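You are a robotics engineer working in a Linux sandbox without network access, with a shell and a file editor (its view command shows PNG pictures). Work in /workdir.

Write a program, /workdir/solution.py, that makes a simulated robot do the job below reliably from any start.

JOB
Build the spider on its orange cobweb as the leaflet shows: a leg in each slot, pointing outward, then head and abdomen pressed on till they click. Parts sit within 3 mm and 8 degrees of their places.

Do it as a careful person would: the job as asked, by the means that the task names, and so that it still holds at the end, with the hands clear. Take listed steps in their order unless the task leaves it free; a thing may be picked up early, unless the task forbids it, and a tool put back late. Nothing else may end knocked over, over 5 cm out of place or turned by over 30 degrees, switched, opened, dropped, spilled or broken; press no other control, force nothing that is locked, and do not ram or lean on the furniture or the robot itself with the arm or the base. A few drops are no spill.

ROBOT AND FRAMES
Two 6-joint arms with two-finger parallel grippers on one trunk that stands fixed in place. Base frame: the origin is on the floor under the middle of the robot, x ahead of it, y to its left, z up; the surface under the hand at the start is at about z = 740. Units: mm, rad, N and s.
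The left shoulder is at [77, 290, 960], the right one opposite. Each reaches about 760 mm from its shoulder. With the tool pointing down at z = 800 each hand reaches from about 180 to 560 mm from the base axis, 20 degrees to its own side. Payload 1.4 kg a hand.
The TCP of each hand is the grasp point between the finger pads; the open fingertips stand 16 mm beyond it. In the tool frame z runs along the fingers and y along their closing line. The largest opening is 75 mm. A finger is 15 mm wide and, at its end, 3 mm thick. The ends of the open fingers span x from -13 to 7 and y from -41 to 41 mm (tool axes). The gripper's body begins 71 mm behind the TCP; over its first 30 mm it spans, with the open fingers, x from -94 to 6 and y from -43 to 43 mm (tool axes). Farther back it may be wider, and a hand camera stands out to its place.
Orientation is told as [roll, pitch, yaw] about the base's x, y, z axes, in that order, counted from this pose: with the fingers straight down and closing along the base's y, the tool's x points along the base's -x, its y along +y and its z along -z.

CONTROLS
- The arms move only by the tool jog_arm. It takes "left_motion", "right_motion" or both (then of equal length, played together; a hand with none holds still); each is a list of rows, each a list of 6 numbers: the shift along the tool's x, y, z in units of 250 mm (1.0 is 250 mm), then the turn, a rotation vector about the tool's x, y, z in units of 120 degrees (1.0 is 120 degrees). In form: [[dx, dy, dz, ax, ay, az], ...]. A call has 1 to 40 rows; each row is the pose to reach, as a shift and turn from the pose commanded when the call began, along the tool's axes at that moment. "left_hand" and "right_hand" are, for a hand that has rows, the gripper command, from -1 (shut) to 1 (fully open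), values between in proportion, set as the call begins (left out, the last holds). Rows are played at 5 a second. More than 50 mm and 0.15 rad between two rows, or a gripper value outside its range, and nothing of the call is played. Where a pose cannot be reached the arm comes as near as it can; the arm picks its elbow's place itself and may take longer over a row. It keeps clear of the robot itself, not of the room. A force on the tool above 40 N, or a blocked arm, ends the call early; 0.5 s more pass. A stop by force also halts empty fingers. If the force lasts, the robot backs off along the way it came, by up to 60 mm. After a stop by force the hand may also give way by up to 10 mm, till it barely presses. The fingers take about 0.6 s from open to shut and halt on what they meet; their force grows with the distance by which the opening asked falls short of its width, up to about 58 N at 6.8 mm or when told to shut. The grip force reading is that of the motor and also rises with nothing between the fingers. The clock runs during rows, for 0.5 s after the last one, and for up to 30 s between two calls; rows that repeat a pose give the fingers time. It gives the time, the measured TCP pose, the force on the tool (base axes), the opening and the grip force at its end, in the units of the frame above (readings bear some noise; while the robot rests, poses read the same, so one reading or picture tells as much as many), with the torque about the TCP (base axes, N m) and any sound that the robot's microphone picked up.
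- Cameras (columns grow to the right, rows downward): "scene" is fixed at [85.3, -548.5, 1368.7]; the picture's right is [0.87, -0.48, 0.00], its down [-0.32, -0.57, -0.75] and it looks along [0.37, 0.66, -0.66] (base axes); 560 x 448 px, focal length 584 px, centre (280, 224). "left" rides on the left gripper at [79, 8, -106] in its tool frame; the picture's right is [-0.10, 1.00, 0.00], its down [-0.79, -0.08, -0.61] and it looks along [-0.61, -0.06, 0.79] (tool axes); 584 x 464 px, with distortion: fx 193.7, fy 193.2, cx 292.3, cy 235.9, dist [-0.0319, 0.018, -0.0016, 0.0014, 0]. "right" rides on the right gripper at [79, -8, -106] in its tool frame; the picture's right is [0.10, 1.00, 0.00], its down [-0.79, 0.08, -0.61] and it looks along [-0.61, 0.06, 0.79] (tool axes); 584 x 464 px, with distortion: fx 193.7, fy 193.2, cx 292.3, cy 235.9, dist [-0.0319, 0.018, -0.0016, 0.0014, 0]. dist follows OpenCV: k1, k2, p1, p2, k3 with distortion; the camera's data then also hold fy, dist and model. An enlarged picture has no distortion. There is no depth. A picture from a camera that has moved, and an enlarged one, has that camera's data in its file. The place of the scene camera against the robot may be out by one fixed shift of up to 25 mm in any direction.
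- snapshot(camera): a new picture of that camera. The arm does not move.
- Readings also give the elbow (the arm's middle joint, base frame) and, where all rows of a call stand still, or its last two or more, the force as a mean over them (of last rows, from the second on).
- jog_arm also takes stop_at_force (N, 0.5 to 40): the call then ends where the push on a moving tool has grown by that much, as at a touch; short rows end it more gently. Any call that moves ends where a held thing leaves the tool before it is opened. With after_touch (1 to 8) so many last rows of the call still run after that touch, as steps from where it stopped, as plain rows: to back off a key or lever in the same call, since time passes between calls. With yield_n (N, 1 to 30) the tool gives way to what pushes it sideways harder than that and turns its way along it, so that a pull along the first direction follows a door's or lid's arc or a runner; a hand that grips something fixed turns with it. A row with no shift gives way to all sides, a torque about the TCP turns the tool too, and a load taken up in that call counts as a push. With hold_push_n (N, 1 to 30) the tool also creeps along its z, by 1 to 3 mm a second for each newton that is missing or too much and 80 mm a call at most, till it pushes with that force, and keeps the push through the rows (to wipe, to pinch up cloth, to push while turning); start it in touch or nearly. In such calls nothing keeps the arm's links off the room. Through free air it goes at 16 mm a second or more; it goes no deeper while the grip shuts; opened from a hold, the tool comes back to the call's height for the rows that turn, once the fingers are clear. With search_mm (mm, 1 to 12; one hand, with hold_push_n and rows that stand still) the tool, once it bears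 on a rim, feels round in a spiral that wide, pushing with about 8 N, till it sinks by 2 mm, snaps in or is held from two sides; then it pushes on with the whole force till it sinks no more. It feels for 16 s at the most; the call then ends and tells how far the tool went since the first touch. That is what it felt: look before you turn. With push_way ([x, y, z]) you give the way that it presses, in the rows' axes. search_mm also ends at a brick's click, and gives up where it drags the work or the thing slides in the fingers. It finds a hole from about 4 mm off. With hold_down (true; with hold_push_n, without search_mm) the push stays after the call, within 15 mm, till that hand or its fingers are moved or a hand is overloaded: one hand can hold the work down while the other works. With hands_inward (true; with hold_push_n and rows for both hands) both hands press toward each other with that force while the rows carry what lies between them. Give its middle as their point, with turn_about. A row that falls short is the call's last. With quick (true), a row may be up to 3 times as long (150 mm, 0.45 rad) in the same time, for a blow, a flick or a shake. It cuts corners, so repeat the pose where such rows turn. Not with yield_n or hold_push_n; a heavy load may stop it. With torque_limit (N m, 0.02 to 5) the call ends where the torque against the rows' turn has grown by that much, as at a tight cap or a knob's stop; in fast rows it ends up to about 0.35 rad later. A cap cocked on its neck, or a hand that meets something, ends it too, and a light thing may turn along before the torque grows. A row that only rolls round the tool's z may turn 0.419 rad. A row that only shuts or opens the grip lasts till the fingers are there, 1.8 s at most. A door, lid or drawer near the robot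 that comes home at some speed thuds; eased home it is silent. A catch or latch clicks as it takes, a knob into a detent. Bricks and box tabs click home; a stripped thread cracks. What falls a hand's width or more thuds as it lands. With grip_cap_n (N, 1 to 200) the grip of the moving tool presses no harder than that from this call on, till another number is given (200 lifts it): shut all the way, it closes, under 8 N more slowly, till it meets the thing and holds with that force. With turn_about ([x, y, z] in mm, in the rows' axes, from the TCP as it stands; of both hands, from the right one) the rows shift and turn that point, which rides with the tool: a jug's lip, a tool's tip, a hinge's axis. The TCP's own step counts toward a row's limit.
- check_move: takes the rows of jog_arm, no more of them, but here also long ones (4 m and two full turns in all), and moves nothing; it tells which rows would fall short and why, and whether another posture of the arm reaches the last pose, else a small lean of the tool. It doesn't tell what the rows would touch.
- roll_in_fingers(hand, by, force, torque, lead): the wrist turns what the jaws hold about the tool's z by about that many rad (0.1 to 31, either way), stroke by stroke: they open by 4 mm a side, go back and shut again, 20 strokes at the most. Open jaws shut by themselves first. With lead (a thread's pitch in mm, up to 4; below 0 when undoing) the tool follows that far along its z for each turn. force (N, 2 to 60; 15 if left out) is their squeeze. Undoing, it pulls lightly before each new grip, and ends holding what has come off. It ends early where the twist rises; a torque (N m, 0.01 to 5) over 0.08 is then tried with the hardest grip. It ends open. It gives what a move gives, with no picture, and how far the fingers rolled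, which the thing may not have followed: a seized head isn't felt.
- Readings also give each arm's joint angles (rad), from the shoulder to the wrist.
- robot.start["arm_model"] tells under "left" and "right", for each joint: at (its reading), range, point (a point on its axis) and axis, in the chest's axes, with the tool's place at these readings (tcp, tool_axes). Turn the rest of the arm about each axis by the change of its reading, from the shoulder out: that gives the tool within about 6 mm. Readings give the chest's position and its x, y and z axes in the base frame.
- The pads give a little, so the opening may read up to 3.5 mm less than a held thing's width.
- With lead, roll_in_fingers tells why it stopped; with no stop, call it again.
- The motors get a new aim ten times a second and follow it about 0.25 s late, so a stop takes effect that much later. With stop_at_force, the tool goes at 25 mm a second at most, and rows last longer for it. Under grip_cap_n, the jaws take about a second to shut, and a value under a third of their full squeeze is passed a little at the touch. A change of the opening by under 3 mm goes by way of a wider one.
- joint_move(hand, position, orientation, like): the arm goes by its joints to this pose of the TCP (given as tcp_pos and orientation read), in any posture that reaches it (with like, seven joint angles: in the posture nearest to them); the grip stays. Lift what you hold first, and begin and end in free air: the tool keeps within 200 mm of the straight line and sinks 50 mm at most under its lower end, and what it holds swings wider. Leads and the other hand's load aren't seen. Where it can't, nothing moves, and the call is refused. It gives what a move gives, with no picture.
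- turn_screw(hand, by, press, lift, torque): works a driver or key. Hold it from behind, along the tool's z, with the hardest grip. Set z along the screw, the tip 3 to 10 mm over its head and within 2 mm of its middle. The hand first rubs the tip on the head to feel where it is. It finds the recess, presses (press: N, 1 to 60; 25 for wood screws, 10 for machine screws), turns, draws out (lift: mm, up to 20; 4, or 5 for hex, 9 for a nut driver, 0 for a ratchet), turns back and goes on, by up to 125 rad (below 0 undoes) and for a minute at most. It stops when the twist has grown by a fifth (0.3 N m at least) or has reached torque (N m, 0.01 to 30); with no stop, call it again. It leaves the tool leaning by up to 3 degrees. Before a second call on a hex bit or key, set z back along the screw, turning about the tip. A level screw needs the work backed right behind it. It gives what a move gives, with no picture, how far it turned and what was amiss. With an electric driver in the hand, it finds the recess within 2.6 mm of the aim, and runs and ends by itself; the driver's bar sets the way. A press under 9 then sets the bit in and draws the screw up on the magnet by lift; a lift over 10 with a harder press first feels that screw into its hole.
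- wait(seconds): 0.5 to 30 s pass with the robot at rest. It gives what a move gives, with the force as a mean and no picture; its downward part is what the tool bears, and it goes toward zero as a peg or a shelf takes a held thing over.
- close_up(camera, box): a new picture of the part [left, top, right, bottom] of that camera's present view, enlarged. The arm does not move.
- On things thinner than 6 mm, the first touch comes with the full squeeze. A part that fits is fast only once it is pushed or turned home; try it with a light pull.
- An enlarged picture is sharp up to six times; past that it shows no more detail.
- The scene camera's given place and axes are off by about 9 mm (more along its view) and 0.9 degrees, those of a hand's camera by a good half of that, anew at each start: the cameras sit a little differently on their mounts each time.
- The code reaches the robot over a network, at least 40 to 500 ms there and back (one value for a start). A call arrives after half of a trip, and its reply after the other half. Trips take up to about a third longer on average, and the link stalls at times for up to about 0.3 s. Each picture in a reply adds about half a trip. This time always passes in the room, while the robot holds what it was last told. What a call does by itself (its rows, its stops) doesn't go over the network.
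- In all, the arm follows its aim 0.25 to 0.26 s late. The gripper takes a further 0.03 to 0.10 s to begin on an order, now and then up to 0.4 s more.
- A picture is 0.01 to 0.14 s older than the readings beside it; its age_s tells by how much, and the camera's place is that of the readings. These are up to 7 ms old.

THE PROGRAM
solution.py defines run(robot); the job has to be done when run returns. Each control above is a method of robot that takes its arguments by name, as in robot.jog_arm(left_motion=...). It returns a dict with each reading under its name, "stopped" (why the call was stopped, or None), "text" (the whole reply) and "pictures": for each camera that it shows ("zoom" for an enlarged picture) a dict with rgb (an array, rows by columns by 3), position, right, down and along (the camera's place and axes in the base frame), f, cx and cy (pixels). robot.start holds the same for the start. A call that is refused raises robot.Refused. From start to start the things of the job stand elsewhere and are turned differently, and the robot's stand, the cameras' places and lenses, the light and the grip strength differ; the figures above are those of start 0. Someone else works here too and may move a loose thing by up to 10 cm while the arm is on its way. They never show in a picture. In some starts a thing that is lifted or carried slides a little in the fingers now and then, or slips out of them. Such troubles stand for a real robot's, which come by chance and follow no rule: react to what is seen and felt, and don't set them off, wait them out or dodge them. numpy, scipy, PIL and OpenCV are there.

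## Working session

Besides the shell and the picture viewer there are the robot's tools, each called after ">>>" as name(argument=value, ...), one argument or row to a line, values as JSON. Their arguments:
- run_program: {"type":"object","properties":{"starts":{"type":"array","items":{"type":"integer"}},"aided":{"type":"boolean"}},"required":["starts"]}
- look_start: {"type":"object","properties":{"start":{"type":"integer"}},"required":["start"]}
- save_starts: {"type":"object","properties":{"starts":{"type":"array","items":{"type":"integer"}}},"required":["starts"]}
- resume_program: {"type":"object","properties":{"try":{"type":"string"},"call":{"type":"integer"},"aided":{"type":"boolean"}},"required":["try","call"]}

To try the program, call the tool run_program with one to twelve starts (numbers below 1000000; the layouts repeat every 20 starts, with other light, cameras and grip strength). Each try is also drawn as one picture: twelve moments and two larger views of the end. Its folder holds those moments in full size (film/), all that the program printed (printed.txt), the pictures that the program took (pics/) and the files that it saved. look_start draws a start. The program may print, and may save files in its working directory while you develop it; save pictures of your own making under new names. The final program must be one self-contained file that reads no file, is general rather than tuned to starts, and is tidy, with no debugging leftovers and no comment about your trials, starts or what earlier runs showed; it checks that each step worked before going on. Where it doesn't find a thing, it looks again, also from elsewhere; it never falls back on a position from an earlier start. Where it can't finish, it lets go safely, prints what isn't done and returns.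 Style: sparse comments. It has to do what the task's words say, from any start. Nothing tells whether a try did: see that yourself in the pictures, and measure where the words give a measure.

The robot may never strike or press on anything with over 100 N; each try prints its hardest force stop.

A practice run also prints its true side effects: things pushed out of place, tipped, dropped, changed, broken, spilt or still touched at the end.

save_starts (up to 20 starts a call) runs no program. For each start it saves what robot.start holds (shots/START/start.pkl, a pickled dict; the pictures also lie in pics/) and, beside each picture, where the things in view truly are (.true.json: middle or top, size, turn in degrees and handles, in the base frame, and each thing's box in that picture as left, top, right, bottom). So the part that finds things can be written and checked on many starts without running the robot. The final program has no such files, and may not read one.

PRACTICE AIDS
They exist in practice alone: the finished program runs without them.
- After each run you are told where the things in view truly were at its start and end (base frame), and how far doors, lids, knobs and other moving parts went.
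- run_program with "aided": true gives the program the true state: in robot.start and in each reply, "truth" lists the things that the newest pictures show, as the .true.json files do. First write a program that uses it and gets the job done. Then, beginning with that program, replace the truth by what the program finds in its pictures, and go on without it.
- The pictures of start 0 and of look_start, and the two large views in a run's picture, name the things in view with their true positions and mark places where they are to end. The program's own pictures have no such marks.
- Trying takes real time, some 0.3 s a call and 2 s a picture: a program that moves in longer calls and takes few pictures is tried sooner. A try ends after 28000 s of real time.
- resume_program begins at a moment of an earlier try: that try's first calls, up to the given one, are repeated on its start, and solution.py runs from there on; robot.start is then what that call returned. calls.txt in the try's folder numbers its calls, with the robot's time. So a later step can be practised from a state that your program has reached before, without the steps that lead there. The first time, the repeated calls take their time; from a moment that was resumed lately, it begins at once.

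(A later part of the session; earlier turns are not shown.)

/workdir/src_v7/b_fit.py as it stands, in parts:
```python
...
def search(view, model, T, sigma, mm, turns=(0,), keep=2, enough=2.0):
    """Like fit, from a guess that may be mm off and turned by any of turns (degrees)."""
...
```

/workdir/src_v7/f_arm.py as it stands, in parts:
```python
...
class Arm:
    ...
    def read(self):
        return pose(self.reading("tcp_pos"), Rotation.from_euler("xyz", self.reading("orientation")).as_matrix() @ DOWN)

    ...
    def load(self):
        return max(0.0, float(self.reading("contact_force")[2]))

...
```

View /workdir/m1.png

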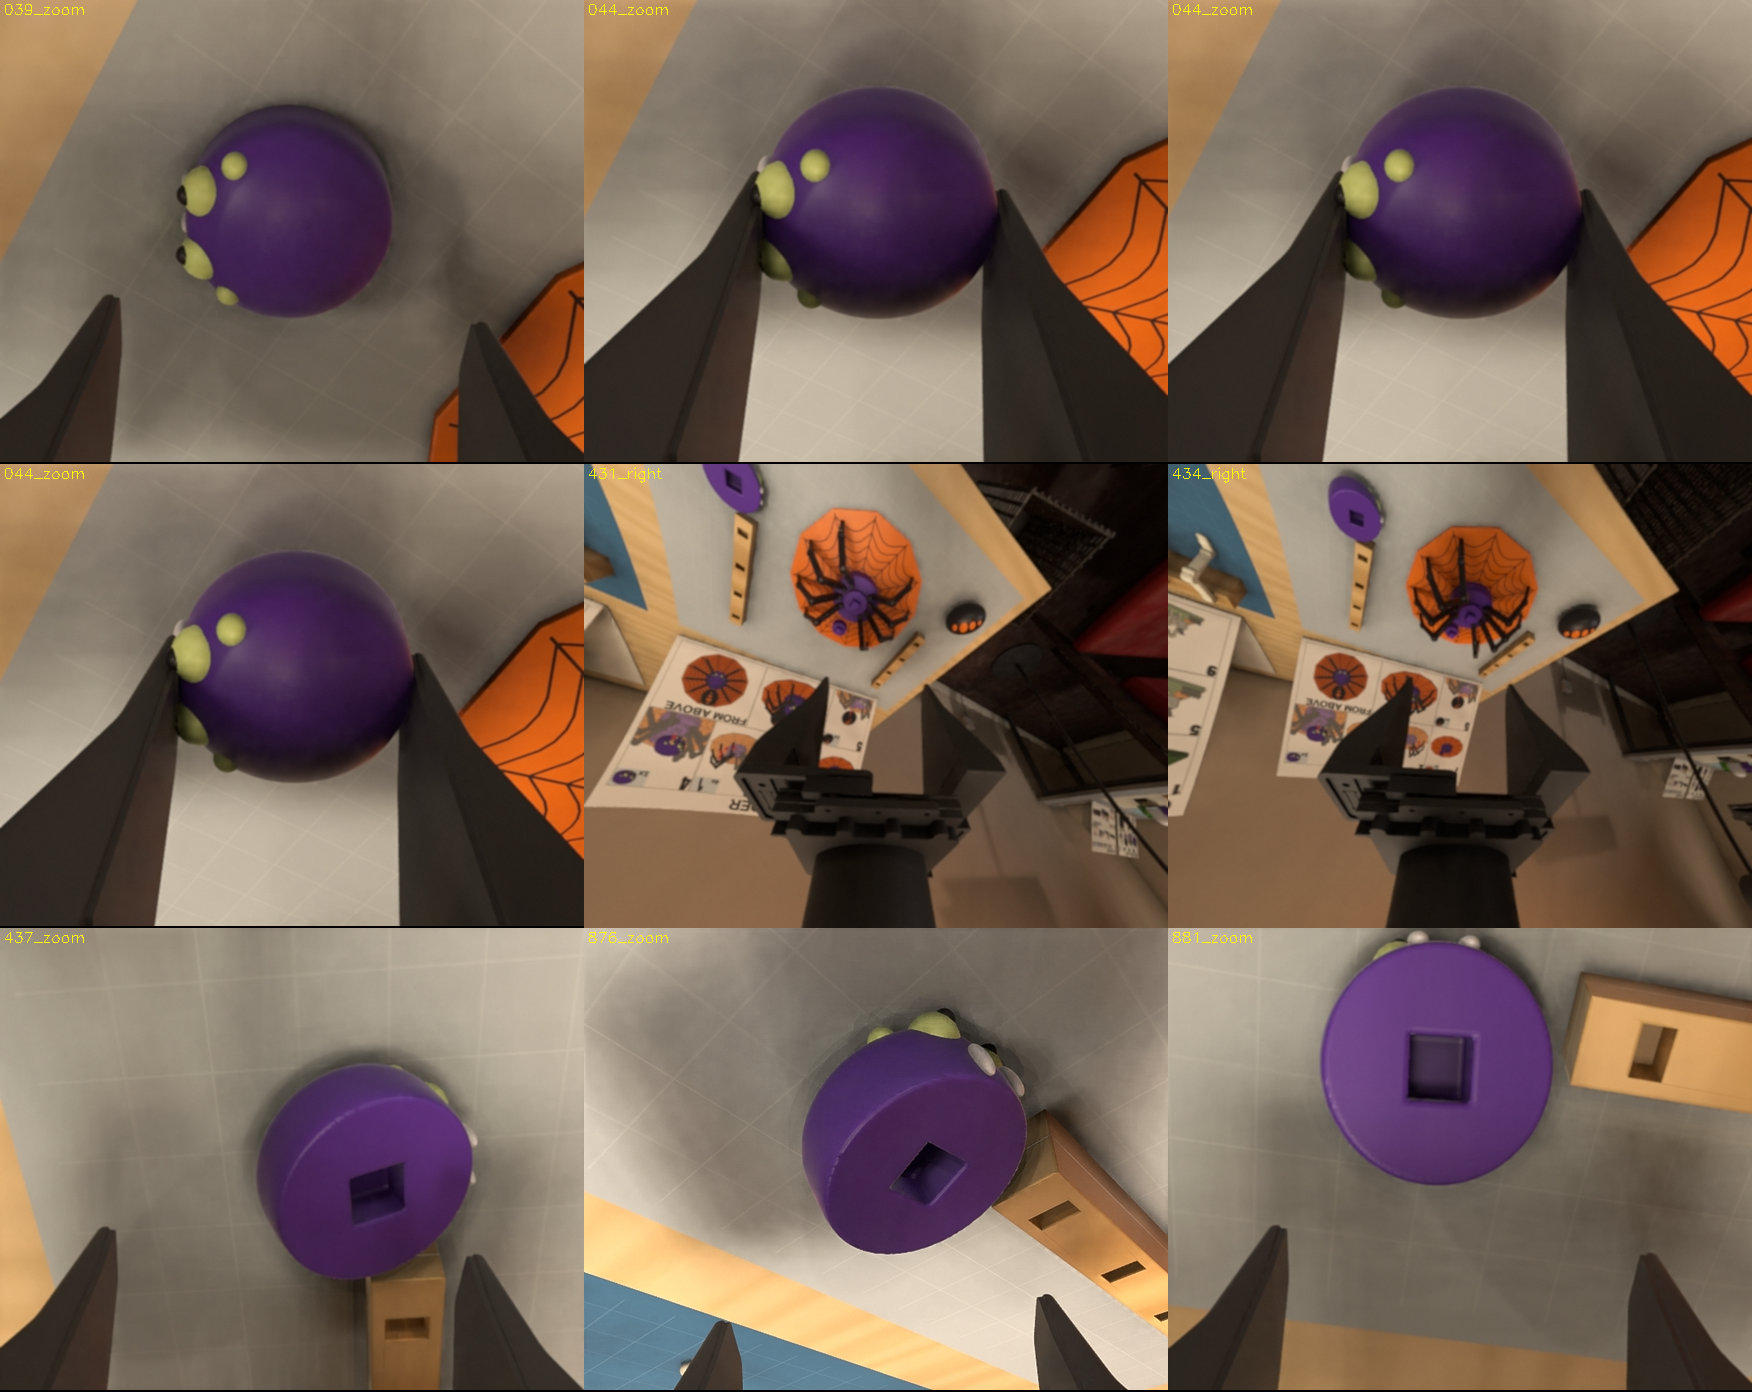

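```bash
cd /workdir && python3 - <<'E'
import glob,re,os
tot=0;rows=[]
for d in sorted(glob.glob('runs/*')):
    f=d+'/said.txt'
    if not os.path.exists(f): continue
    L=open(f).read().split('\n'); 
    if int(d[5:8])<20: continue
    tot+=1
    for i,l in enumerate(L):
        if 'lost what it held' in l or 'held thing left' in l:
            rows.append((d,l[:90],L[i+1][:60], [x[:50] for x in L[max(0,i-12):i] if re.search('CARRY|PART|INTO|STRAY|LEG',x)][-1:]))
print(tot)
for r in rows: print(*r)
E
ls runs | grep -E "start(26|30)$"
```

```text
120
runs/038_start26 #35 TROUBLE the right hand lost what it held  #35 DROPPED head ['#25 CARRY head right (347.0 -26.2 0.0 y-62.7 t0.0)']
runs/038_start30 #99 TROUBLE the right hand lost what it held  #99 DROPPED stray ['#91 STRAY right any 0.91 17.886419562914714 [0. 0.']
runs/038_start30 #100 TROUBLE the right arm fell short: stopped in row 1 (right hand): the held thing left  #105 web 0.96 505 [ 0.15 -0.88  0.42 -0.01 -0.09 -0.19] ['#91 STRAY right any 0.91 17.886419562914714 [0. 0.']
016_start30
026_start26
032_start30
038_start26
038_start30
```

```bash
cd /workdir && cat src/c_models.py && cat src/d_find.py
```

```text
# ---------------------------------------------------------------- the kit's parts (mm, origin on the table)

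PLATE, DISC, NECK, PEG = 4.0, 23.75, 31.3, 40.5
POST_Y, POST = 62.0, 15.6
SLOT_R = 25.0
SLOTS = np.radians([230, 198, 166, 134, -50, -18, 14, 46])


def circle(r, z, n=48, phase=0.0):
    a = phase + 2 * np.pi * np.arange(n) / n
    return np.c_[r * np.cos(a), r * np.sin(a), np.full(n, float(z))]


def ring_marks(r, z, kind, n=48):
    u = circle(1, 0, n)
    return marks(circle(r, z, n), np.cross(EZ, u), u, kind)


def polygon(V, kind, gap, trim=1.0):
    return [segment(a, b, np.cross(b - a, EZ), kind, gap, trim) for a, b in zip(V, np.roll(V, -1, 0))]


def chosen(group, ok):
    return group[0][ok], group[1][ok], group[2][ok], group[3]


def behind_body(X, eye):
    hidden = np.zeros(len(X), bool)
    for y, r, top in ((0, 36, DISC), (0, 17.5, NECK), (0, 8, PEG), (POST_Y, 13.5, POST), (POST_Y, 8, POST + 9)):
        a = X[:, :2] - [0, y]
        d = (eye[:2] - X[:, :2]) * np.clip((top - X[:, 2]) / (eye[2] - X[:, 2]), 0, 1)[:, None]
        s = np.clip(-(a * d).sum(1) / ((d * d).sum(1) + 1e-9), 0, 1)
        hidden |= (np.linalg.norm(a + s[:, None] * d, axis=1) < r) & (X[:, 2] < top - 1)
    return hidden


def web_threads():
    groups, sag = [], 1 - np.array([0, 0.116, 0.169, 0.169, 0.116, 0])
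    for a in (15 + 30 * np.arange(12)) * DEG:
        u = np.array([np.cos(a), np.sin(a), 0])
        r = (np.arange(3, 7)[:, None] + [0.3, 0.55, 0.75]).reshape(-1, 1) * 94 / 7
        groups.append(marks(r * u + PLATE * EZ, u, np.cross(EZ, u), "thread"))
        b = a + np.arange(6) * 6 * DEG
        for r in np.arange(3, 8) * 94 / 7:
            V = np.c_[r * sag * np.cos(b), r * sag * np.sin(b), np.full(6, PLATE)]
            d = unit(np.diff(V, axis=0))
            groups.append(marks((V[1:] + V[:-1]) / 2, d, np.cross(EZ, d), "thread"))
    return merged(groups)[0]


THREADS = web_threads()
RIM = merged(polygon(circle(100, PLATE, 12, 15 * DEG), "orange", 8, 5))[0]
SLOT_RIMS = merged([g for a in SLOTS for g in polygon(
    np.array([[-5.3, -3.3, DISC], [5.3, -3.3, DISC], [5.3, 3.3, DISC], [-5.3, 3.3, DISC]]) @ rot(EZ * a).T
    + SLOT_R * rot(EZ * a)[:, 0], "any", 2.5)])[0]


def disc_edge(eye):
    g = ring_marks(34.2, DISC, "purple")
    return chosen(g, ((eye - g[0]) * g[2]).sum(1) < 0)


def web_outline(eye):
    return [ring_marks(98.3, PLATE - 1, "orange", 90), disc_edge(eye)]


def web_model(eye):
    far = chosen(RIM, ((eye - RIM[0]) * RIM[2]).sum(1) < 0)
    return [chosen(g, ~behind_body(g[0], eye)) for g in (THREADS, far)] + [disc_edge(eye)]


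def web_and_slots(eye):
    return web_model(eye) + [chosen(SLOT_RIMS, ~behind_body(SLOT_RIMS[0], eye))]


def screened(model, X):
    """The model less what lies behind the points X."""
    def visible(eye):
        screen = cKDTree(unit(X - eye))
        return [chosen(g, screen.query(unit(g[0] - eye))[0] > 2.5 / norm(eye)) for g in model(eye)]
    return visible if len(X) else model


def silhouette(V, eye, kind, n):
    """Outline of the convex body with the corners V."""
    v = unit(V.mean(0) - eye)
    e = unit(np.cross(v, [0.3, 1, 0.1]))
    P = (V - eye) @ np.c_[e, np.cross(v, e)] / ((V - eye) @ v)[:, None]
    rim = cv2.convexHull((P * 1000).astype(np.float32), returnPoints=False).ravel()
    angle = np.arctan2(P[rim, 1], P[rim, 0])
    X = np.stack([np.interp(np.arange(n) * 2 * np.pi / n, angle, c, period=2 * np.pi) for c in V[rim].T], 1)
    Y = (X - eye) / ((X - eye) @ v)[:, None]
    along = unit(np.roll(Y, -1, 0) - np.roll(Y, 1, 0))
    return marks(X, along, np.cross(along, v), kind)


def box_edges(low, high, eye, kind, crease, gap):
    corner, groups = np.array([low, high], float), []
    for j, k in ((1, 2), (2, 0), (0, 1)):
        for s, t in itertools.product((0, 1), repeat=2):
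            ends = corner.copy()
            ends[:, j], ends[:, k] = corner[s, j], corner[t, k]
            m, n = np.eye(3)[j] * (2 * s - 1), np.eye(3)[k] * (2 * t - 1)
            v = unit(eye - ends.mean(0))
            if (m @ v) * (n @ v) < 0:
                groups.append(segment(*ends, m + n, kind, gap, 1.0))
            elif crease and min(m @ v, n @ v) > 0.1:
                groups.append(segment(*ends, m + n, crease, gap, 1.0))
    return groups


def box_depth(X, low, high):
    return np.maximum(np.subtract(low, X), X - np.asarray(high)).max(-1)


# A leg's origin lies under its tab, level with its foot; x points outward.
TAB = (-4.84, -3.0, 8.5), (4.84, 3.0, 26.7)
HIP, KNEE, ANKLE, FOOT = np.array([[3.3, 0, 23.8], [30.2, 0, 59.4], [54.0, 0, 29.3], [61.7, 0, 2.2]])
LIMBS = ((HIP, KNEE, (3.95, 3.95), (4.25, 4.25)), (KNEE, ANKLE, (4.36, 3.08), (4.0, 4.0)),
         (ANKLE, FOOT, (3.14, 2.35), (3.94, 3.01)))
LEG_MIDDLE = np.array([30.0, 0, 32])
RACK = (-9.05, -77.9, 0.0), (9.05, 77.9, 18.5)
BERTHS = (-63.0, -21.0, 21.0, 63.0)
ROUNDING = 2.5


def leg_depth(X):
    d = box_depth(X, *TAB)
    for a, b, radius, half in LIMBS:
        Y = X * [1, 0, 1] - a
        t = np.clip(Y @ (b - a) / ((b - a) @ (b - a)), 0, 1)
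        u = np.linalg.norm(Y - t[..., None] * (b - a), axis=-1) - np.interp(t, (0, 1), radius)
        w = np.abs(X[..., 1]) - np.interp(t, (0, 1), half)
        d = np.minimum(d, np.hypot(np.maximum(u + ROUNDING, 0), np.maximum(w + ROUNDING, 0)) - ROUNDING)
    return d


def limb_skin(m, radius, half):
    flat_part = (np.reshape(radius, (-1, 1)) - ROUNDING) * m * [1, 0, 1] / np.sqrt(1.003 - m[:, 1:2] ** 2)
    return flat_part + (np.reshape(half, (-1, 1)) - ROUNDING) * np.tanh(m[:, 1:2] * 20) * EY + ROUNDING * m


def in_sight(group, eye, depth, start=0.0):
    X = group[0]
    line = X[:, None] + np.arange(start, 70, 2.0)[None, :, None] * unit(eye - X)[:, None]
    return chosen(group, depth(line).min(1) > -0.3)


def leg_model(eye):
    groups = box_edges(*TAB, eye, "black", None, 1.1)
    t = np.linspace(0.15, 0.85, 12)
    for a, b, radius, half in LIMBS:
        C = a + t[:, None] * (b - a)
        m = unit(np.cross(b - a, eye - C))
        for s in (m, -m):
            skin = limb_skin(s, np.interp(t, (0, 1), radius), np.interp(t, (0, 1), half))
            groups.append(marks(C + skin, unit(b - a), s, "black"))
    for c, radius, half in ((KNEE, 5.77, 4.42), (FOOT, 2.35, 3.01)):
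        v = unit(eye - c)
        e = unit(np.cross(v, EY + 0.01))
        m = circle(1, 0, 16)[:, :2] @ [e, np.cross(v, e)]
        groups.append(marks(c + limb_skin(m, radius, half), np.cross(v, m), m, "black"))
    return [in_sight(merged(groups)[0], eye, leg_depth, -70)]


def tab_model(eye):
    return [in_sight(merged(box_edges(*TAB, eye, "any", "any", 0.7))[0], eye, leg_depth, 1.0)]


def rack_model(berths):
    def model(eye):
        groups = box_edges(*RACK, eye, "wood", "wood", 3.3)
        for y in berths:
            X, along, out, kind = leg_model(eye - y * EY)[0]
            groups.append(in_sight((X + y * EY, along, out, kind), eye, lambda Y: box_depth(Y, *RACK)))
        return merged(groups)
    return model


# Head and abdomen face their -y.
QUARTER = np.linspace(0, 1.5, 16)
HEAD = np.vstack([circle(23.3, 0, 64)]
                 + [circle(23.3 * np.cos(a) ** 1.17, 12.5 + 14.5 * np.sin(a) ** 1.17, 64) for a in QUARTER])
BALL = np.vstack([circle(np.cos(a), np.sin(a), 64) for a in np.r_[-QUARTER, QUARTER]])
BELLY, BELLY_Z = np.array([25.0, 31.0, 22.46]), 19.54
ABDOMEN = BALL * BELLY + BELLY_Z * EZ


def head_eye(side, azimuth, r, z, rise, radius, height):
    turn = rot(EZ * (side * azimuth - 90) * DEG)
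    R = turn @ rot(EY * (90 - rise) * DEG)
    return (BALL[BALL[:, 2] >= 0][::3] * [radius, radius, height]) @ R.T + turn @ [r, 0, z], R[:, 2]


def belly_spot(y, half_x, half_y):
    S = circle(1, 0, 20) * [half_x, half_y, 0] + y * EY
    S[:, 2] = BELLY[2] * np.sqrt(1 - ((S / BELLY) ** 2).sum(1))
    n = unit(S.mean(0) / BELLY ** 2)
    return S + BELLY_Z * EZ + 0.45 * n, n


EYES = [head_eye(s, *size) for s in (1, -1)
        for size in ((22.3, 21.57, 16.6, 41, 5.12, 3.33), (50.6, 20.12, 18.75, 49, 2.86, 2.19))]
SPOTS = [belly_spot(*s) for s in ((-16.2, 4.35, 2.59), (-5.0, 6.97, 4.49), (8.09, 8.77, 5.78), (20.24, 5.75, 3.18))]


def head_model(eye, kind="dusky"):
    eyes = [silhouette(V, eye, "lime", 20) for V, n in EYES if n @ unit(eye - V[0]) > 0.15]
    return merged([silhouette(HEAD, eye, kind, 90)] + eyes)


def abdomen_model(eye, kind="black"):
    spots = [marks(S, np.roll(S, 1, 0) - np.roll(S, -1, 0), S - S.mean(0), "orange")
             for S, n in SPOTS if n @ unit(eye - S[0]) > 0.25]
    return merged([silhouette(ABDOMEN, eye, kind, 100)] + spots)


# One finger in the tool's axes, y counted from its inner face: the edge toward the camera and the far edge.
FINGER_NEAR = np.array([[6.8, 2.63, 15.66], [7.17, 7.52, -12.83], [7.48, 18.67, -40.0], [7.7, 28.0, -62.0]])
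FINGER_FAR = np.array([[-4.9, -0.07, 14.04], [-22.2, 0.38, -4.97], [-52.4, 2.47, -40.0], [-90.0, 4.0, -62.0]])
FINGER_FLANK = np.array([[-8.0, 1.5, 13.5], [-46.0, 1.5, -28.0]])


def both_fingers(V, width):
    return [(V + width / 2 * EY) * [1, s, 1] for s in (1, -1)]


def finger_model(width):
    groups = []
    for s, near, far in zip((1, -1), both_fingers(FINGER_NEAR, width), both_fingers(FINGER_FAR, width)):
        groups += [segment(near[i], near[i + 1], s * EY, "black", 2, 1.5) for i in (0, 1)]
        groups += [segment(far[i], far[i + 1], -s * EY, "black", 2, 1.0) for i in (0, 1)]
        tip = near[0] + np.linspace(0.4, 0.6, 9)[:, None] * [-1.64, -2.63 * s, 0.34]
        groups.append(marks(tip, EY, EZ + EX, "black"))
    groups = merged(groups)
    return lambda eye: groups


def finger_side(width, side):
    """The finger on that side of the hand, seen from outside."""
    near, far = (both_fingers(V, width)[int(side < 0)] for V in (FINGER_NEAR, FINGER_FLANK))
    groups = merged([segment(near[i], near[i + 1], EX, "black", 1.5, 2) for i in (0, 1)]
                    + [segment(*far, -EX, "black", 1.2)])
    return lambda eye: groups


def leg_ends(eye):
    """What shows of a held leg from the side."""
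    g = leg_model(eye)[0]
    return [chosen(g, (g[0][:, 0] > 33) | (g[0][:, 2] < 21))]


# ---------------------------------------------------------------- bulk, for keeping clear

def beads(V, gap):
    return np.vstack([np.linspace(a, b, int(norm(b - a) / gap) + 2) for a, b in zip(V[:-1], V[1:])])


def lattice(x, y, z):
    return np.array(list(itertools.product(x, y, z)), float)


def hand_bulk(width):
    edges = (FINGER_NEAR, FINGER_NEAR * [1, 0, 1], FINGER_FAR, FINGER_FAR + 3 * EY, (FINGER_NEAR + FINGER_FAR) / 2)
    fingers = both_fingers(np.vstack([beads(V, 6) for V in edges]), width)
    body = lattice(np.linspace(-94, 6, 6), np.linspace(-50, 50, 6), (-68, -101))
    camera = lattice((35, 65, 100), (-28, 0, 28), (-88, -125))
    return np.vstack(fingers + [body, camera, circle(36, -170, 12) - 43 * EX])


LEG_SPINE = beads(np.array([[0, 0, 12], [0, 0, 22], HIP, KNEE, ANKLE, FOOT]), 4)
LEG_BULK = np.vstack([LEG_SPINE + 4.3 * d for d in (EX, -EX, EY, -EY, EZ)] + [KNEE + 5.8 * BALL[::97]])
RACK_BULK = lattice((-9, 0, 9), np.linspace(-78, 78, 32), (9, 18.5))
BULK = {
    "web": np.vstack([circle(r, PLATE, 2 * r // 3) for r in range(40, 101, 10)]
                     + [circle(34, 14), circle(34, DISC), circle(26, DISC), circle(17, NECK, 24), circle(7, PEG, 8),
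                        circle(12, POST, 16) + POST_Y * EY, circle(7, POST + 9, 8) + POST_Y * EY]),
    "head": HEAD[::5],
    "abdomen": ABDOMEN[::5],
    "stray": LEG_BULK,
}


# ---------------------------------------------------------------- finding things anywhere in a picture

CELL = 3.0
FIELD = lattice(np.arange(90, 790, CELL), np.arange(-450, 450, CELL), (TABLE,)).reshape(234, 300, 3)


def colour_at(view, T, X, test):
    """A colour test at those model points that show in the picture."""
    Y = apply(T, X)
    uv = view.project(Y)
    ok = view.inside(uv) & (Y[:, 2] > 20)
    return test(view.sample(uv[ok])) if ok.any() else np.zeros(0)


def scan(view, camera, template, turns=(0,), keep=3, floor=0.3):
    """Places on the table that best match template, a list of (image, model points, weight)."""
    plans, rim = {}, 34

    def plan(k, z):
        if (k, z) not in plans:
            Y = apply(inv(camera), FIELD + z * EZ)
            uv = view.project(Y).astype(np.float32)
            seen = view.inside(uv) & (Y[..., 2] > 20)
            plans[k, z] = cv2.remap(np.float32(template[k][0]), uv, None, cv2.INTER_LINEAR) * seen
        return plans[k, z]

    rows, columns = FIELD.shape[0] - 2 * rim, FIELD.shape[1] - 2 * rim
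    score = np.zeros((len(turns), rows, columns), np.float32)
    for layer, turn in zip(score, turns):
        for k, (_, X, weight) in enumerate(template):
            for x, y, z in X @ rot(EZ * turn).T:
                i, j = rim + int(round(x / CELL)), rim + int(round(y / CELL))
                layer += np.float32(weight / len(X)) * plan(k, 6 * round(z / 6))[i:i + rows, j:j + columns]
    cells, found = FIELD[rim:-rim, rim:-rim], []
    while len(found) < keep and score.max() > floor:
        t, i, j = np.unravel_index(np.argmax(score), score.shape)
        found.append(inv(camera) @ flat(*cells[i, j, :2], turns[t]))
        score[:, np.linalg.norm(cells - cells[i, j], axis=-1) < 50] = 0
    return found


def darkness(view, size):
    """How much darker each pixel is than the surroundings, for things up to size pixels wide."""
    level = cv2.GaussianBlur(bright(view.rgb), (0, 0), 0.7)
    around = cv2.morphologyEx(level, cv2.MORPH_CLOSE, np.ones((size, size), np.uint8))
    return ramp(level / (around + 1), 0.75, 0.5)


def on_table(camera, r, slack=25):
    T = camera @ r.T
    return abs(T[2, 3] - TABLE) < slack and tilt(T) < 8 * DEG


def pixels(view, T, mm, most=60):
    return [int(np.clip(r * view.f[0] / norm(T[:3, 3]), 3, most)) for r in mm]


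def settle_web(view, T, sigma):
    """Fits the outline, then the threads; the heading is right but for a multiple of 30 degrees."""
    T = fit(view, web_outline, T, sigma, reaches=pixels(view, T, (22, 14, 8, 4))).T
    turns = [T @ flat(0, 0, a * DEG, 0) for a in range(-15, 15, 3)]
    reach = min(12, *pixels(view, T, (3,)))
    S = max((fit(view, web_model, S, sigma, reaches=(reach,)) for S in turns), key=lambda r: r.hits).T
    return fit(view, web_model, S, sigma, reaches=(reach, reach, 4, 3, 3))


def post_side(view, T):
    spot = np.vstack([circle(r, POST, 8) for r in (3, 8)]) + POST_Y * EY
    turns = [T @ flat(0, 0, k * 30 * DEG, 0) for k in range(12)]
    score = np.array([colour_at(view, S, spot, lambda c: purple(c) - 0.5 * orange(c)).sum() / len(spot)
                      - behind_body(spot - POST_Y * EY + apply(inv(T) @ S, POST_Y * EY) + 12 * EZ, inv(T)[:3, 3]).mean()
                      for S in turns])
    best, second = np.argsort(-score)[:2]
    return turns[best] if score[best] > 0.35 and score[best] > score[second] + 0.3 else None


def spot_web(view, camera):
    return scan(view, camera, [(purple(view.rgb), np.vstack([circle(8, DISC, 4), circle(28, 18, 12)]), 0.5),
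                               (orange(view.rgb), np.vstack([circle(70, 0, 12), circle(86, 0, 12)]), 0.5)], floor=0.45)


def spot_racks(view, camera):
    thin, spine = darkness(view, 15), beads(np.array([HIP + 0.3 * (KNEE - HIP), KNEE, ANKLE, FOOT]), 14)
    legs = np.vstack([spine + y * EY for y in BERTHS])
    gaps = np.vstack([spine[::2] + y * EY for y in (-84, -42, 0, 42, 84)])
    bar = lattice((-3,), (-73, -42, 0, 42, 73), (18,))
    return scan(view, camera, [(thin, legs, 0.8), (thin, gaps, -0.6), (wood(view.rgb), bar, 0.2)],
                np.arange(0, 360, 6) * DEG, keep=4, floor=0.4)


def spot_head(view, camera):
    skin, web = purple(view.rgb), orange(view.rgb) * (1 - wood(view.rgb))
    return scan(view, camera, [(skin + lime(view.rgb), circle(16, 12, 12), 0.6), (skin, circle(7, 12, 6), 0.4),
                               (skin, circle(34, 12, 16), -1.0), (web, circle(40, 12, 16), -0.4)], floor=0.4)


def spot_abdomen(view, camera):
    dark = darkness(view, 71)
    spots = orange(view.rgb) * (1 - wood(view.rgb))
    return scan(view, camera, [(dark, np.vstack([circle(9, 18, 6), circle(19, 18, 12)]), 1.0),
                               (spots, lattice((-6, 0, 6), (-6, 0, 6), (42,)), 0.4),
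                               (dark, circle(46, 18, 16), -0.7)], keep=4, floor=0.4)


MODELS = {"head": head_model, "abdomen": abdomen_model}


def settle_part(view, name, T, sigma, mm):
    """Fits head or abdomen on the table, whichever way it faces."""
    def model(eye):
        # The black abdomen's lower rim merges with its shadow.
        return [chosen(g, (g[0][:, 2] > 15) | (g[3] != "black")) for g in MODELS[name](eye)]

    reach, reaches = pixels(view, T, (mm,), 90)[0], pixels(view, T, (4, 3, 2, 1, 0, 0))
    guesses = [T @ flat(0, 0, a * DEG, 0) for a in range(0, 360, 20)]
    fits = [fit(view, model, sweep(view, model, S, reach, 1)[0], sigma, S, reaches) for S in guesses]
    return max(fits, key=lambda r: r.hits - 0.4 * r.count)


# ---------------------------------------------------------------- finding a fallen leg in several pictures

VOXEL = 3.5
BONES = beads(np.array([[0, 0, 11], [0, 0, 22], KNEE, ANKLE, FOOT]), 7) - KNEE


def ink(view):
    """Where the picture shows something thin, dark and colourless."""
    c = cv2.GaussianBlur(view.rgb, (0, 0), 0.7)
    level, size = bright(c), 2 * int(view.f[0] / 25) + 1
    around = cv2.morphologyEx(level, cv2.MORPH_CLOSE, np.ones((size, size), np.uint8)) + 1
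    return ramp(level / around, 0.75, 0.5) * ramp((level - c.min(-1)) / around, 0.3, 0.18)


def carve(shots, known, low, high):
    """For each voxel: how black it looks in all the shots where nothing known lies in line with it."""
    grid = np.stack(np.meshgrid(*[np.arange(a, b, VOXEL) for a, b in zip(low, high)], indexing="ij"), -1)
    sums = np.zeros(grid.shape[:3] + (2,))
    for view, camera in shots:
        free, K = np.float32(view.mask == 0), apply(inv(camera), known)
        for uv, z in zip(view.project(K), np.maximum(K[:, 2], 50)):
            cv2.circle(free, np.clip(uv, -99, 999).round().astype(int).tolist(), int(3 * view.f[0] / z + 1), 0, -1)
        uv = np.float32(view.project(apply(inv(camera), grid))).reshape(len(grid), -1, 2)
        layers = np.float32(np.dstack([ink(view) * free, free]) * (1 if view.dist is None else 0.5))
        sums += cv2.remap(layers, uv, None, cv2.INTER_LINEAR).reshape(sums.shape)
    return grid, sums[..., 0] / (sums[..., 1] + 0.6)


def leg_guesses(grid, black, rng):
    """Poses that lay a leg's spine through black voxels, the best first."""
    def score(p, R, volume, X=BONES):
        i = (p[:, None] + X @ R.swapaxes(1, 2) - grid[0, 0, 0]) / VOXEL
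        return map_coordinates(volume, np.moveaxis(i, -1, 0), order=1).mean(1)

    blurred = gaussian_filter(black ** 2, 1.0)
    p = rng.choice(grid[black > 0.5], 200000)
    R = Rotation.from_quat(rng.normal(size=(len(p), 4))).as_matrix()
    top = np.argsort(-score(p, R, blurred, BONES[::3]))[:600]
    p, R = p[top], R[top]
    for volume, sizes in ((blurred, np.geomspace(4, 1.5, 40)), (black, np.geomspace(2, 0.5, 40))):
        best = score(p, R, volume)
        for size in sizes:
            q = p + rng.normal(0, size / 2, p.shape)
            S = R @ Rotation.from_rotvec(rng.normal(0, size / 50, p.shape)).as_matrix()
            new = score(q, S, volume)
            up = new > best
            p[up], R[up], best[up] = q[up], S[up], new[up]
    guesses, floor = [], 0.75 * best.max()
    while len(guesses) < 12 and best.max() > floor:
        k = np.argmax(best)
        guesses += [pose(p[k], R[k] @ rot(EZ * flip)) @ pose(-KNEE) for flip in (0, np.pi)]
        best[(np.linalg.norm(p - p[k], axis=1) < 12) & (np.linalg.norm(R - R[k], axis=(1, 2)) < 0.5)] = 0
    return guesses


def fit_shots(shots, model, T, doubts=(3, 1.5)):
    """One pose in the base frame that fits several pictures, each given with its camera's pose."""
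    for mm in doubts:
        cov, hits, count = np.diag(spread(mm, 1.5 * mm) ** 2), 0, 0
        for view, camera in sorted(shots, key=lambda shot: shot[0].f[0]):
            S = inv(camera) @ T
            r = fit(view, model, S, cov + np.diag(spread(0.7, 0.3) ** 2), reaches=pixels(view, S, (mm, 0)))
            if r.cov is not None:
                T, cov, hits, count = camera @ r.T, r.cov, hits + r.hits, count + r.count
    return Fit(T, hits, count)


def trace_leg(shots, known, area):
    """A leg, lying any way, that explains black in the shots which the known things do not."""
    grid, black = carve(shots, known, np.r_[area[0] - (50, 90), TABLE], np.r_[area[1] + 90, TABLE + 85])
    rng = np.random.default_rng(0)
    for _ in range(5):
        guesses = leg_guesses(grid, black, rng) if black.max() > 0.5 else []
        if not guesses:
            break
        r = max((fit_shots(shots, leg_model, T) for T in guesses), key=lambda r: r.hits)
        if r.share > 0.45 and r.hits > 250:
            return r.T
        black[np.linalg.norm(grid - apply(guesses[0], LEG_MIDDLE), axis=-1) < 25] = 0
        black[cKDTree(apply(guesses[0], BONES + KNEE)).query(grid, distance_upper_bound=9)[0] < 9] = 0
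    return None
```

```bash
cd /workdir && python3 - <<'E'
import pickle,glob,re,os
st,log=pickle.load(open('runs/038_start26/log.pkl','rb'))
for k in range(29,38):
    c,a,o=log[k]
    if c=='jog_arm': print(k+1,len(a.get('right_motion',[])),o['time_s'],o['stopped'],o.get('heard'),o['right_tcp_pos'],o['right_orientation'],o['right_width'],o['right_gripper_force'],o['right_contact_force'])
print(log[34][2]['text'][:600])
n=0
for d in sorted(glob.glob('runs/*')):
    f=d+'/log.pkl'
    if not os.path.exists(f): continue
    try: st,log=pickle.load(open(f,'rb'))
    except Exception as e: continue
    n+=1
    said=open(d+'/said.txt').read() if os.path.exists(d+'/said.txt') else ''
    for k,e in enumerate(log):
        o=e[-1]
        if isinstance(o,dict) and o.get('stopped') and 'left the tool' in str(o['stopped']): print(d,k+1,o['time_s'],o['stopped'][:60])
    for m in re.finditer(r'#(\d+) DROPPED (\w+)',said):
        k=int(m.group(1))
        if not any(abs(int(x)-k)<6 for x in re.findall(r'#(\d+) LET FALL',said)): print('  real',d,m.group(0))
print(n)
E
```

```text
30 7 86.2 None None [341.0, -23.0, 761.8] [-0.016, 0.01, -1.162] 63.0 0.1 [0.0, -0.5, 1.4]
31 4 87.9 None None [340.3, -22.7, 761.4] [-0.016, 0.008, -1.162] 45.4 56.2 [2.5, 1.1, 2.1]
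32 9 90.3 None None [340.4, -23.2, 809.1] [-0.017, 0.011, -1.165] 45.4 56.1 [-0.2, 0.8, -2.9]
34 11 93.6 None None [352.4, -162.5, 880.1] [-0.024, 0.021, -1.176] 45.4 56.1 [1.1, 1.6, -0.4]
35 13 96.2 stopped in row 10 (right hand): the held thing left the tool; the commanded pose is now the measured one None [352.4, -161.9, 806.7] [-0.023, 0.026, -1.171] 0.0 42.6 [0.0, 0.5, -1.1]
36 2 97.2 None None [352.5, -161.9, 806.8] [-0.023, 0.026, -1.171] 0.0 43.2 [-1.1, 0.2, -2.6]
37 4 98.8 None None [352.3, -161.8, 806.8] [-0.023, 0.026, -1.171] 8.2 0.0 [-0.8, -0.3, -0.9]
38 9 101.3 None None [352.4, -161.4, 881.4] [-0.024, 0.026, -1.17] 8.2 0.2 [-0.1, 0.7, -1.1]
time_s: 96.2
left_tcp_pos: [230.8, 385.3, 962.5]
left_orientation: [-0.026, 0.063, 0.044]
left_contact_force: [-0.2, -0.1, 0.8]
left_moment: [0.01, -0.02, -0.04]
left_width: 75.1
left_gripper_force: 0.0
left_joint angles: [-0.389, -0.087, 0.0, 1.991, 1.306, 1.567, -0.344]
left_elbow: [58.8, 298.9, 1224.1]
right_tcp_pos: [352.4, -161.9, 806.7]
right_orientation: [-0.023, 0.026, -1.171]
right_contact_force: [0.0, 0.5, -1.1]
right_moment: [-0.01, 0.02, 0.01]
right_width: 0.0
right_gripper_force: 42.6
right_joint angles: [0.293, 0.433, 0.0, 2.035, 0.7, 1.546, 1.464]
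right_elbow: [183.8, -260.6, 12
runs/016_start30 93 215.0 stopped in row 29 (left hand): the held thing left the tool;
  real runs/016_start30 #93 DROPPED leg
runs/016_start34 30 76.6 stopped in row 9 (left hand): the held thing left the tool; 
runs/038_start26 35 96.2 stopped in row 10 (right hand): the held thing left the tool
  real runs/038_start26 #35 DROPPED head
runs/038_start30 100 256.8 stopped in row 1 (right hand): the held thing left the tool;
  real runs/038_start30 #99 DROPPED stray
163
```

```bash
cd /workdir && for f in $(grep -lE "LET FALL (head|abdomen)" runs/*/said.txt); do echo == $f; grep -E "LET FALL|TROUBLE|CHECK" $f | cut -c1-100 | awk '!seen[substr($0, index($0," "))]++' | head -9; done; grep -E "CARRY|TROUBLE|held" runs/016_start34/said.txt | head -5; cat src/e_chain.py; cat src/b_fit.py | grep -n "def \|^class"
```

```text
== runs/030_start52/said.txt
#203 LET FALL head (373.1 12.6 110.5 y-93.1 t0.2)
#205 TROUBLE injected 
#246 TROUBLE could not find: head 
== runs/030_start55/said.txt
#34 LET FALL abdomen (331.9 -147.8 10.5 y170.8 t0.0)
#36 TROUBLE injected 
#38 TROUBLE the right arm fell short: out of reach 
#233 LET FALL head (285.4 93.7 93.5 y9.4 t1.5)
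#266 CHECK 0.67 [-0.06  0.39  0.99  1.39 -0.53 -0.38]
#286 CHECK 0.84 [-0.08  1.58 -1.43  0.67 -0.06  0.04]
== runs/030_start57/said.txt
#202 LET FALL head (254.4 -115.8 118.2 y-78.5 t0.9)
#204 TROUBLE injected 
#232 CHECK 0.62 [ 0.21  0.38  0.87  1.49  0.37 -0.01]
#241 LET FALL abdomen (451.8 -178.1 111.6 y161.0 t0.5)
#256 TROUBLE the abdomen stands otherwise than charted 
#274 TROUBLE the grip on the abdomen reads 46 mm 
#354 TROUBLE the abdomen would not go in 
#425 TROUBLE the abdomen is not where it was 
== runs/030_start58/said.txt
#202 LET FALL head (327.1 -71.9 117.3 y155.5 t4.6)
#204 TROUBLE injected 
#217 TROUBLE the head is not where it was 
#255 TROUBLE the head stands otherwise than charted 
#409 TROUBLE the right arm fell short: out of reach 
== runs/030_start60/said.txt
#255 LET FALL head (293.3 104.1 117.5 y-24.8 t4.4)
#257 TROUBLE injected 
#267 TROUBLE the head is not where it was 
#363 TROUBLE could not find: head 
== runs/030_start63/said.txt
#222 LET FALL head (397.3 43.7 121.3 y147.6 t12.8)
#224 TROUBLE injected 
#252 CHECK 0.76 [ 0.15  0.43  1.47  2.29  0.31 -1.01]
#261 LET FALL abdomen (334.2 -32.4 111.0 y-5.6 t15.5)
#296 TROUBLE could not find: abdomen 
== runs/030_start65/said.txt
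#216 TROUBLE the head is not where it was 
#226 LET FALL head (295.0 298.8 45.6 y-25.9 t0.8)
#228 TROUBLE injected 
#256 CHECK 0.74 [ 0.57  0.27  0.41  1.02 -0.1   0.33]
#265 LET FALL abdomen (292.9 1.1 113.8 y26.8 t3.4)
#301 TROUBLE could not find: abdomen 
== runs/030_start67/said.txt
#226 LET FALL head (460.1 -6.7 100.6 y91.2 t2.5)
#228 TROUBLE injected 
#263 TROUBLE could not find: head 
#23 CARRY web left (498.4 49.1 0.0 y-89.5 t0.0) (438.4 29.1 0.0 y0.5 t0.0) 0
#30 TROUBLE the left arm was stopped: stopped in row 9 (left hand): the held thing left the tool; the commanded pose is now the measured one
#34 CARRY web left (498.4 49.1 0.0 y-89.5 t0.0) (438.4 29.1 0.0 y0.5 t0.0) 0
#52 held [-0.81  0.03 -3.32 -0.1  -0.1  -0.05] 7.1
#76 held [-0.39 -0.3  -0.5  -0.3  -0.17 -0.31] 7.2


# ---------------------------------------------------------------- kinematics

class Chain:
    """Closed form of one arm: swing, shoulder, elbow, wrist, side and roll."""

    def __init__(self, model, chest):
        point = np.array(model["point"], float) + chest
        axis = unit(np.array(model["axis"][6], float))
        hub = point[6] + axis * ((point[5] - point[6]) @ axis)
        upper, fore = point[3] - point[1], point[4] - point[3]
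        self.base = np.r_[point[0, :2], point[1, 2]]
        self.offset = norm(point[1] - self.base)
        self.upper, self.fore, self.link = norm(upper), norm(fore), norm(hub - point[4])
        self.hub = np.array(model["tool_axes"], float) @ (hub - np.array(model["tcp"]) - chest)
        crook = model["at"][3] - np.arccos(unit(upper) @ unit(fore))
        span = np.array(model["range"], float)
        self.range = np.array([(-2.0, 2.0), span[1], (-1.0, span[3, 1] - crook), span[4] + crook,
                               span[5] - np.pi / 2, span[6]])

    def tool(self, q):
        T = pose(self.base, rot(EZ * q[0])) @ pose(self.offset * EX, rot(EY * q[1]))
        T = T @ pose(self.upper * EZ, rot(EY * q[2])) @ pose(self.fore * EZ, rot(EY * q[3]))
        return T @ pose(self.link * EZ, rot(EX * q[4]) @ rot(EZ * q[5])) @ pose(-self.hub)

    def solve(self, T):
        """Joint angles for any number of poses, and the reach to spare before the arm gets unsteady (in 100 mm)."""
        hub = T[..., :3, 3] + T[..., :3, :3] @ self.hub - self.base
        swing = np.arctan2(hub[..., 1], hub[..., 0])
        c, s = np.cos(swing)[..., None], np.sin(swing)[..., None]
        out, across = c * T[..., 0, :3] + s * T[..., 1, :3], c * T[..., 1, :3] - s * T[..., 0, :3]
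        pitch = np.arctan2(out[..., 2], T[..., 2, 2]) % (2 * np.pi)
        r = np.hypot(hub[..., 0], hub[..., 1]) - self.offset - self.link * np.sin(pitch)
        z = hub[..., 2] - self.link * np.cos(pitch)
        far = np.hypot(r, z)
        elbow = np.arccos(np.clip((far ** 2 - self.upper ** 2 - self.fore ** 2) / (2 * self.upper * self.fore), -1, 1))
        shoulder = np.arctan2(r, z) - np.arctan2(self.fore * np.sin(elbow), self.upper + self.fore * np.cos(elbow))
        q = np.stack([swing, shoulder, elbow, pitch - shoulder - elbow, -np.arcsin(np.clip(across[..., 2], -1, 1)),
                      np.arctan2(across[..., 0], across[..., 1])], -1)
        return q, (self.upper + self.fore - far - 5) / 100

    def room(self, T, slack=0.0):
        q, reach = self.solve(T)
        q = q - slack
        return np.minimum(np.minimum(q - self.range[:, 0], self.range[:, 1] - q).min(-1), reach)

    def offset_by(self, T, dq):
        q = self.solve(T)[0]
        return self.tool(q + dq) @ inv(self.tool(q)) @ T
4:def camera_pose(pic):
9:class View:
10:    def __init__(self, pic, gain=1.0):
18:    def project(self, X):
30:    def rays(self, uv):
37:    def inside(self, uv, margin=2):
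44:    def sample(self, uv):
49:def bright(c):
53:def orange(c):
58:def purple(c):
63:def lime(c):
68:def wood(c):
73:def slide(P, k):
77:def thread_line(P, scale):
85:def contrast_edge(within):
86:    def response(P, scale):
93:def blackness(a, b):
97:def duskiness(a, b):
115:def marks(X, along, out, kind):
121:def segment(a, b, out, kind, gap=1.5, trim=0.5):
128:def merged(groups):
133:def normals(view, T, X, along, out):
141:def responses(view, T, model, reach):
160:def peaks(R, reach):
171:def slopes(view, T, X, n):
177:class Fit:
178:    def __init__(self, T, hits=0.0, count=1, cov=None):
182:def fit(view, model, T, sigma, prior=None, reaches=(12, 8, 5, 3, 3)):
202:def sweep(view, model, T, reach, keep=3):
222:def search(view, model, T, sigma, mm, turns=(0,), keep=2, enough=2.0):
```

```bash
cd /workdir && cat src/b_fit.py | sed -n 44,232p; python3 - <<'E'
import replay,numpy as np
G={'__name__':'s'};exec(open('solution.py').read(),G)
import pickle
st=pickle.load(open('shots/0/start.pkl','rb'))
c=G['Chain'](st['arm_model']['left'],np.array(st['chest position'],float));print(c.range,c.hub,c.link,c.upper,c.fore,c.base)
E
```

```text
    def sample(self, uv):
        m = np.asarray(uv, np.float32).reshape(len(uv), -1, 2)
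        return cv2.remap(self.rgb, m, None, cv2.INTER_LINEAR).reshape(uv.shape[:-1] + (3,))


def bright(c):
    return np.maximum(np.maximum(c[..., 0], c[..., 1]), c[..., 2])


def orange(c):
    r, g, b = c[..., 0] + 3, c[..., 1], c[..., 2]
    return ramp(g / r, 0.74, 0.66) * ramp(b / r, 0.58, 0.48) * ramp(r, 45, 70) * ramp(g - b, 2, 10)


def purple(c):
    r, g, b = c[..., 0], c[..., 1] + 3, c[..., 2]
    return ramp(b / g, 1.2, 1.45) * ramp(r / g, 0.95, 1.1) * ramp(b, 25, 40)


def lime(c):
    r, g, b = c[..., 0] + 3, c[..., 1] + 3, c[..., 2]
    return ramp(g / r, 0.74, 0.82) * ramp(b / g, 0.8, 0.66) * ramp(g, 45, 65)


def wood(c):
    r, g, b = c[..., 0] + 3, c[..., 1], c[..., 2]
    return ramp(b / r, 0.72, 0.62) * ramp(r, 50, 70) * ramp(g / r, 0.5, 0.58)


def slide(P, k):
    return np.roll(P, -k, 1)


def thread_line(P, scale):
    k = int(np.clip(round(0.9 * scale + 1), 2, 7))
    a, b = slide(P, -k), slide(P, k)
    red = gaussian_filter1d(P[..., 0], 0.2 * k, axis=1)
    dip = 1 - 2 * red / (a[..., 0] + b[..., 0] + 1)
    return dip * ramp(dip, 0.0, 0.06) * np.minimum(orange(a), orange(b)) * 2


def contrast_edge(within):
    def response(P, scale):
        d = np.linalg.norm(slide(P, -1) - slide(P, 1), axis=-1)
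        a, b = slide(P, -3), slide(P, 3)
        return d / (bright(a) + bright(b) + 30) * 2 * within(a, b)
    return response


def blackness(a, b):
    return ramp(bright(a), 125, 95) * ramp(bright(b) / (bright(a) + 5), 1.1, 1.5)


def duskiness(a, b):
    inner, outer = (a[..., 2] + 2) / (a[..., 1] + 3), (b[..., 2] + 2) / (b[..., 1] + 3)
    darker = ramp(bright(b) / (bright(a) + 5), 1.3, 1.7)
    return ramp(inner, 0.88, 1.05) * np.maximum(ramp(inner / outer, 1.04, 1.2), darker)


EDGES = {
    "thread": thread_line,
    "orange": contrast_edge(lambda a, b: orange(a) * (1 - orange(b))),
    "purple": contrast_edge(lambda a, b: purple(a) * (1 - purple(b))),
    "dusky": contrast_edge(duskiness),
    "lime": contrast_edge(lambda a, b: lime(a) * (1 - lime(b))),
    "wood": contrast_edge(lambda a, b: wood(a) * ramp(bright(b), 50, 70)),
    "black": contrast_edge(blackness),
    "any": contrast_edge(lambda a, b: 1.0),
}


def marks(X, along, out, kind):
    """Outline points with their direction along the edge and a direction across it, outward."""
    X = np.asarray(X, float).reshape(-1, 3)
    return X, np.broadcast_to(along, X.shape), np.broadcast_to(out, X.shape), kind


def segment(a, b, out, kind, gap=1.5, trim=0.5):
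    a, b = np.asarray(a, float), np.asarray(b, float)
    n = norm(b - a)
    t = np.linspace(trim, n - trim, max(2, int(round(n / gap)))) / n
    return marks(a + t[:, None] * (b - a), (b - a) / n, np.asarray(out, float), kind)


def merged(groups):
    kinds = sorted({g[3] for g in groups})
    return [tuple(np.vstack([g[i] for g in groups if g[3] == k]) for i in range(3)) + (k,) for k in kinds]


def normals(view, T, X, along, out):
    uv = view.project(apply(T, X))
    t = unit(view.project(apply(T, X + 0.1 * along)) - uv)
    n = np.stack([t[:, 1], -t[:, 0]], 1)
    flip = ((view.project(apply(T, X + 0.1 * out)) - uv) * n).sum(1) < 0
    return uv, np.where(flip[:, None], -n, n)


def responses(view, T, model, reach):
    """Edge strength along the normal of every outline point that lies in the picture."""
    got = []
    for X, along, out, kind in model(inv(T)[:3, 3]):
        uv, n = normals(view, T, X, along, out)
        depth = apply(T, X)[:, 2]
        ok = view.inside(uv, 4) & (depth > 20)
        if ok.sum() < 2:
            continue
        X, uv, n = X[ok], uv[ok], n[ok]
        s = np.arange(-reach - 8, reach + 9.0)
        line = uv[:, None] + s[None, :, None] * n[:, None]
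        t = np.stack([-n[:, 1], n[:, 0]], 1)[:, None]
        P = (view.sample(line - t) + view.sample(line) + view.sample(line + t)) / 3
        R = EDGES[kind](gaussian_filter1d(P, 0.7, axis=1), view.f[0] / np.median(depth[ok]))
        got.append((X, uv, n, (np.maximum(R, 0) * view.inside(line))[:, 8:-8]))
    return [np.concatenate(g) for g in zip(*got)] if got else None


def peaks(R, reach):
    s = np.arange(-reach, reach + 1.0)
    top = (R >= slide(R, 1)) & (R > slide(R, -1))
    top[:, [0, -1]] = False
    i = np.argmax(top * np.sqrt(R) * np.exp(-0.5 * (s / (0.7 * reach)) ** 2), 1).clip(1, 2 * reach - 1)
    row = np.arange(len(R))
    a, b, c = R[row, i - 1], R[row, i], R[row, i + 1]
    d = s[i] + np.clip(0.5 * (a - c) / np.minimum(a - 2 * b + c, -1e-6), -1, 1)
    return d, ramp(b, 0.03, 0.15) * top[row, i]


def slopes(view, T, X, n):
    base = view.project(apply(T, X))
    steps = np.diag([0.01] * 3 + [1e-4] * 3)
    return np.stack([((view.project(apply(T @ twist(e), X)) - base) * n).sum(1) / e.sum() for e in steps], 1)


class Fit:
    def __init__(self, T, hits=0.0, count=1, cov=None):
        self.T, self.hits, self.count, self.share, self.cov = T, hits, count, hits / max(count, 1), cov


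def fit(view, model, T, sigma, prior=None, reaches=(12, 8, 5, 3, 3)):
    """Pose of model in the camera. sigma is the doubt of prior, along the model's own axes."""
    prior = T if prior is None else prior
    weight = np.linalg.inv(sigma) if np.ndim(sigma) == 2 else np.diag(sigma ** -2.0)
    for reach in reaches:
        got = responses(view, T, model, reach)
        if got is None:
            return Fit(T)
        X, _, n, R = got
        d, w0 = peaks(R, reach)
        J, off, x = slopes(view, T, X, n), untwist(inv(prior) @ T), np.zeros(6)
        trust = min(1.0, 60.0 / len(X)) / (0.2 * reach) ** 2
        for scale in np.geomspace(reach, max(0.25 * reach, 0.7), 6):
            w = w0 / (1 + ((d - J @ x) / scale) ** 2) ** 2 * trust
            H = J.T @ (J * w[:, None]) + weight
            x = np.linalg.solve(H, J.T @ (w * d) - weight @ off)
        T = T @ twist(x)
    return Fit(T, float((w0 * (np.abs(d - J @ x) < 1.0)).sum()), len(X), np.linalg.inv(H))


def sweep(view, model, T, reach, keep=3):
    """Poses, turned about the camera, at which the outline lies best on the picture's edges."""
    got = responses(view, T, model, int(1.5 * reach) + 2)
    if got is None:
        return [T]
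    X, uv, n, R = got
    R = gaussian_filter1d(np.minimum(R, 0.25), 1.2 + reach / 25, axis=1)
    g = np.arange(-reach, reach + 1.0, max(1, reach // 20))
    shifts = np.stack(np.meshgrid(g, g), -1).reshape(-1, 2)
    pick = np.arange(len(X))[::max(1, len(X) // 300)]
    score = R[pick, np.round(shifts @ n[pick].T).astype(int) + R.shape[1] // 2].sum(1)
    middle, found = uv.mean(0), []
    for _ in range(keep):
        best = shifts[np.argmax(score)]
        score[np.linalg.norm(shifts - best, axis=1) < max(5, reach / 4)] = -1
        a, b = unit(view.rays([middle, middle + best]))
        found.append(pose(R=rot(np.cross(a, b))) @ T)
    return found


def search(view, model, T, sigma, mm, turns=(0,), keep=2, enough=2.0):
    """Like fit, from a guess that may be mm off and turned by any of turns (degrees)."""
    reach = int(np.clip(mm * view.f[0] / max(norm(T[:3, 3]), 50), 4, 90))
    best = Fit(T)
    for turn in turns:
        for S in sweep(view, model, T @ flat(0, 0, turn * DEG, 0), reach, keep):
            best = max(best, fit(view, model, S, sigma, T), key=lambda r: r.hits)
            if best.share > enough:
                return best
    return best

[[-2.    2.  ]
 [-1.54  2.06]
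 [-1.    2.81]
 [-1.3   1.78]
 [-1.54  1.54]
 [-2.06  2.06]] [ -43.98    0.04 -166.29] 74.02449329025704 264.03471362682603 252.21683131781666 [ 60. 300. 960.]
```

```bash
cd /workdir && python3 - <<'E'
import glob,cv2,numpy as np
ims=[]
for s in (52,58,60,67,57,63,65):
    fs=sorted(glob.glob(f'runs/030_start{s}/pics/*_right.png')+glob.glob(f'runs/030_start{s}/pics/*_left.png'))
    for f in fs[-10:-8]:
        im=cv2.imread(f)[:300]; cv2.putText(im,f[5:],(5,15),0,0.45,(0,255,255),1); ims.append(im)
ims+= [ims[0]*0]*(-len(ims)%3)
cv2.imwrite('m1.png',np.vstack([np.hstack(ims[i:i+3]) for i in range(0,len(ims),3)]))
E
```

```text
(no output)
```

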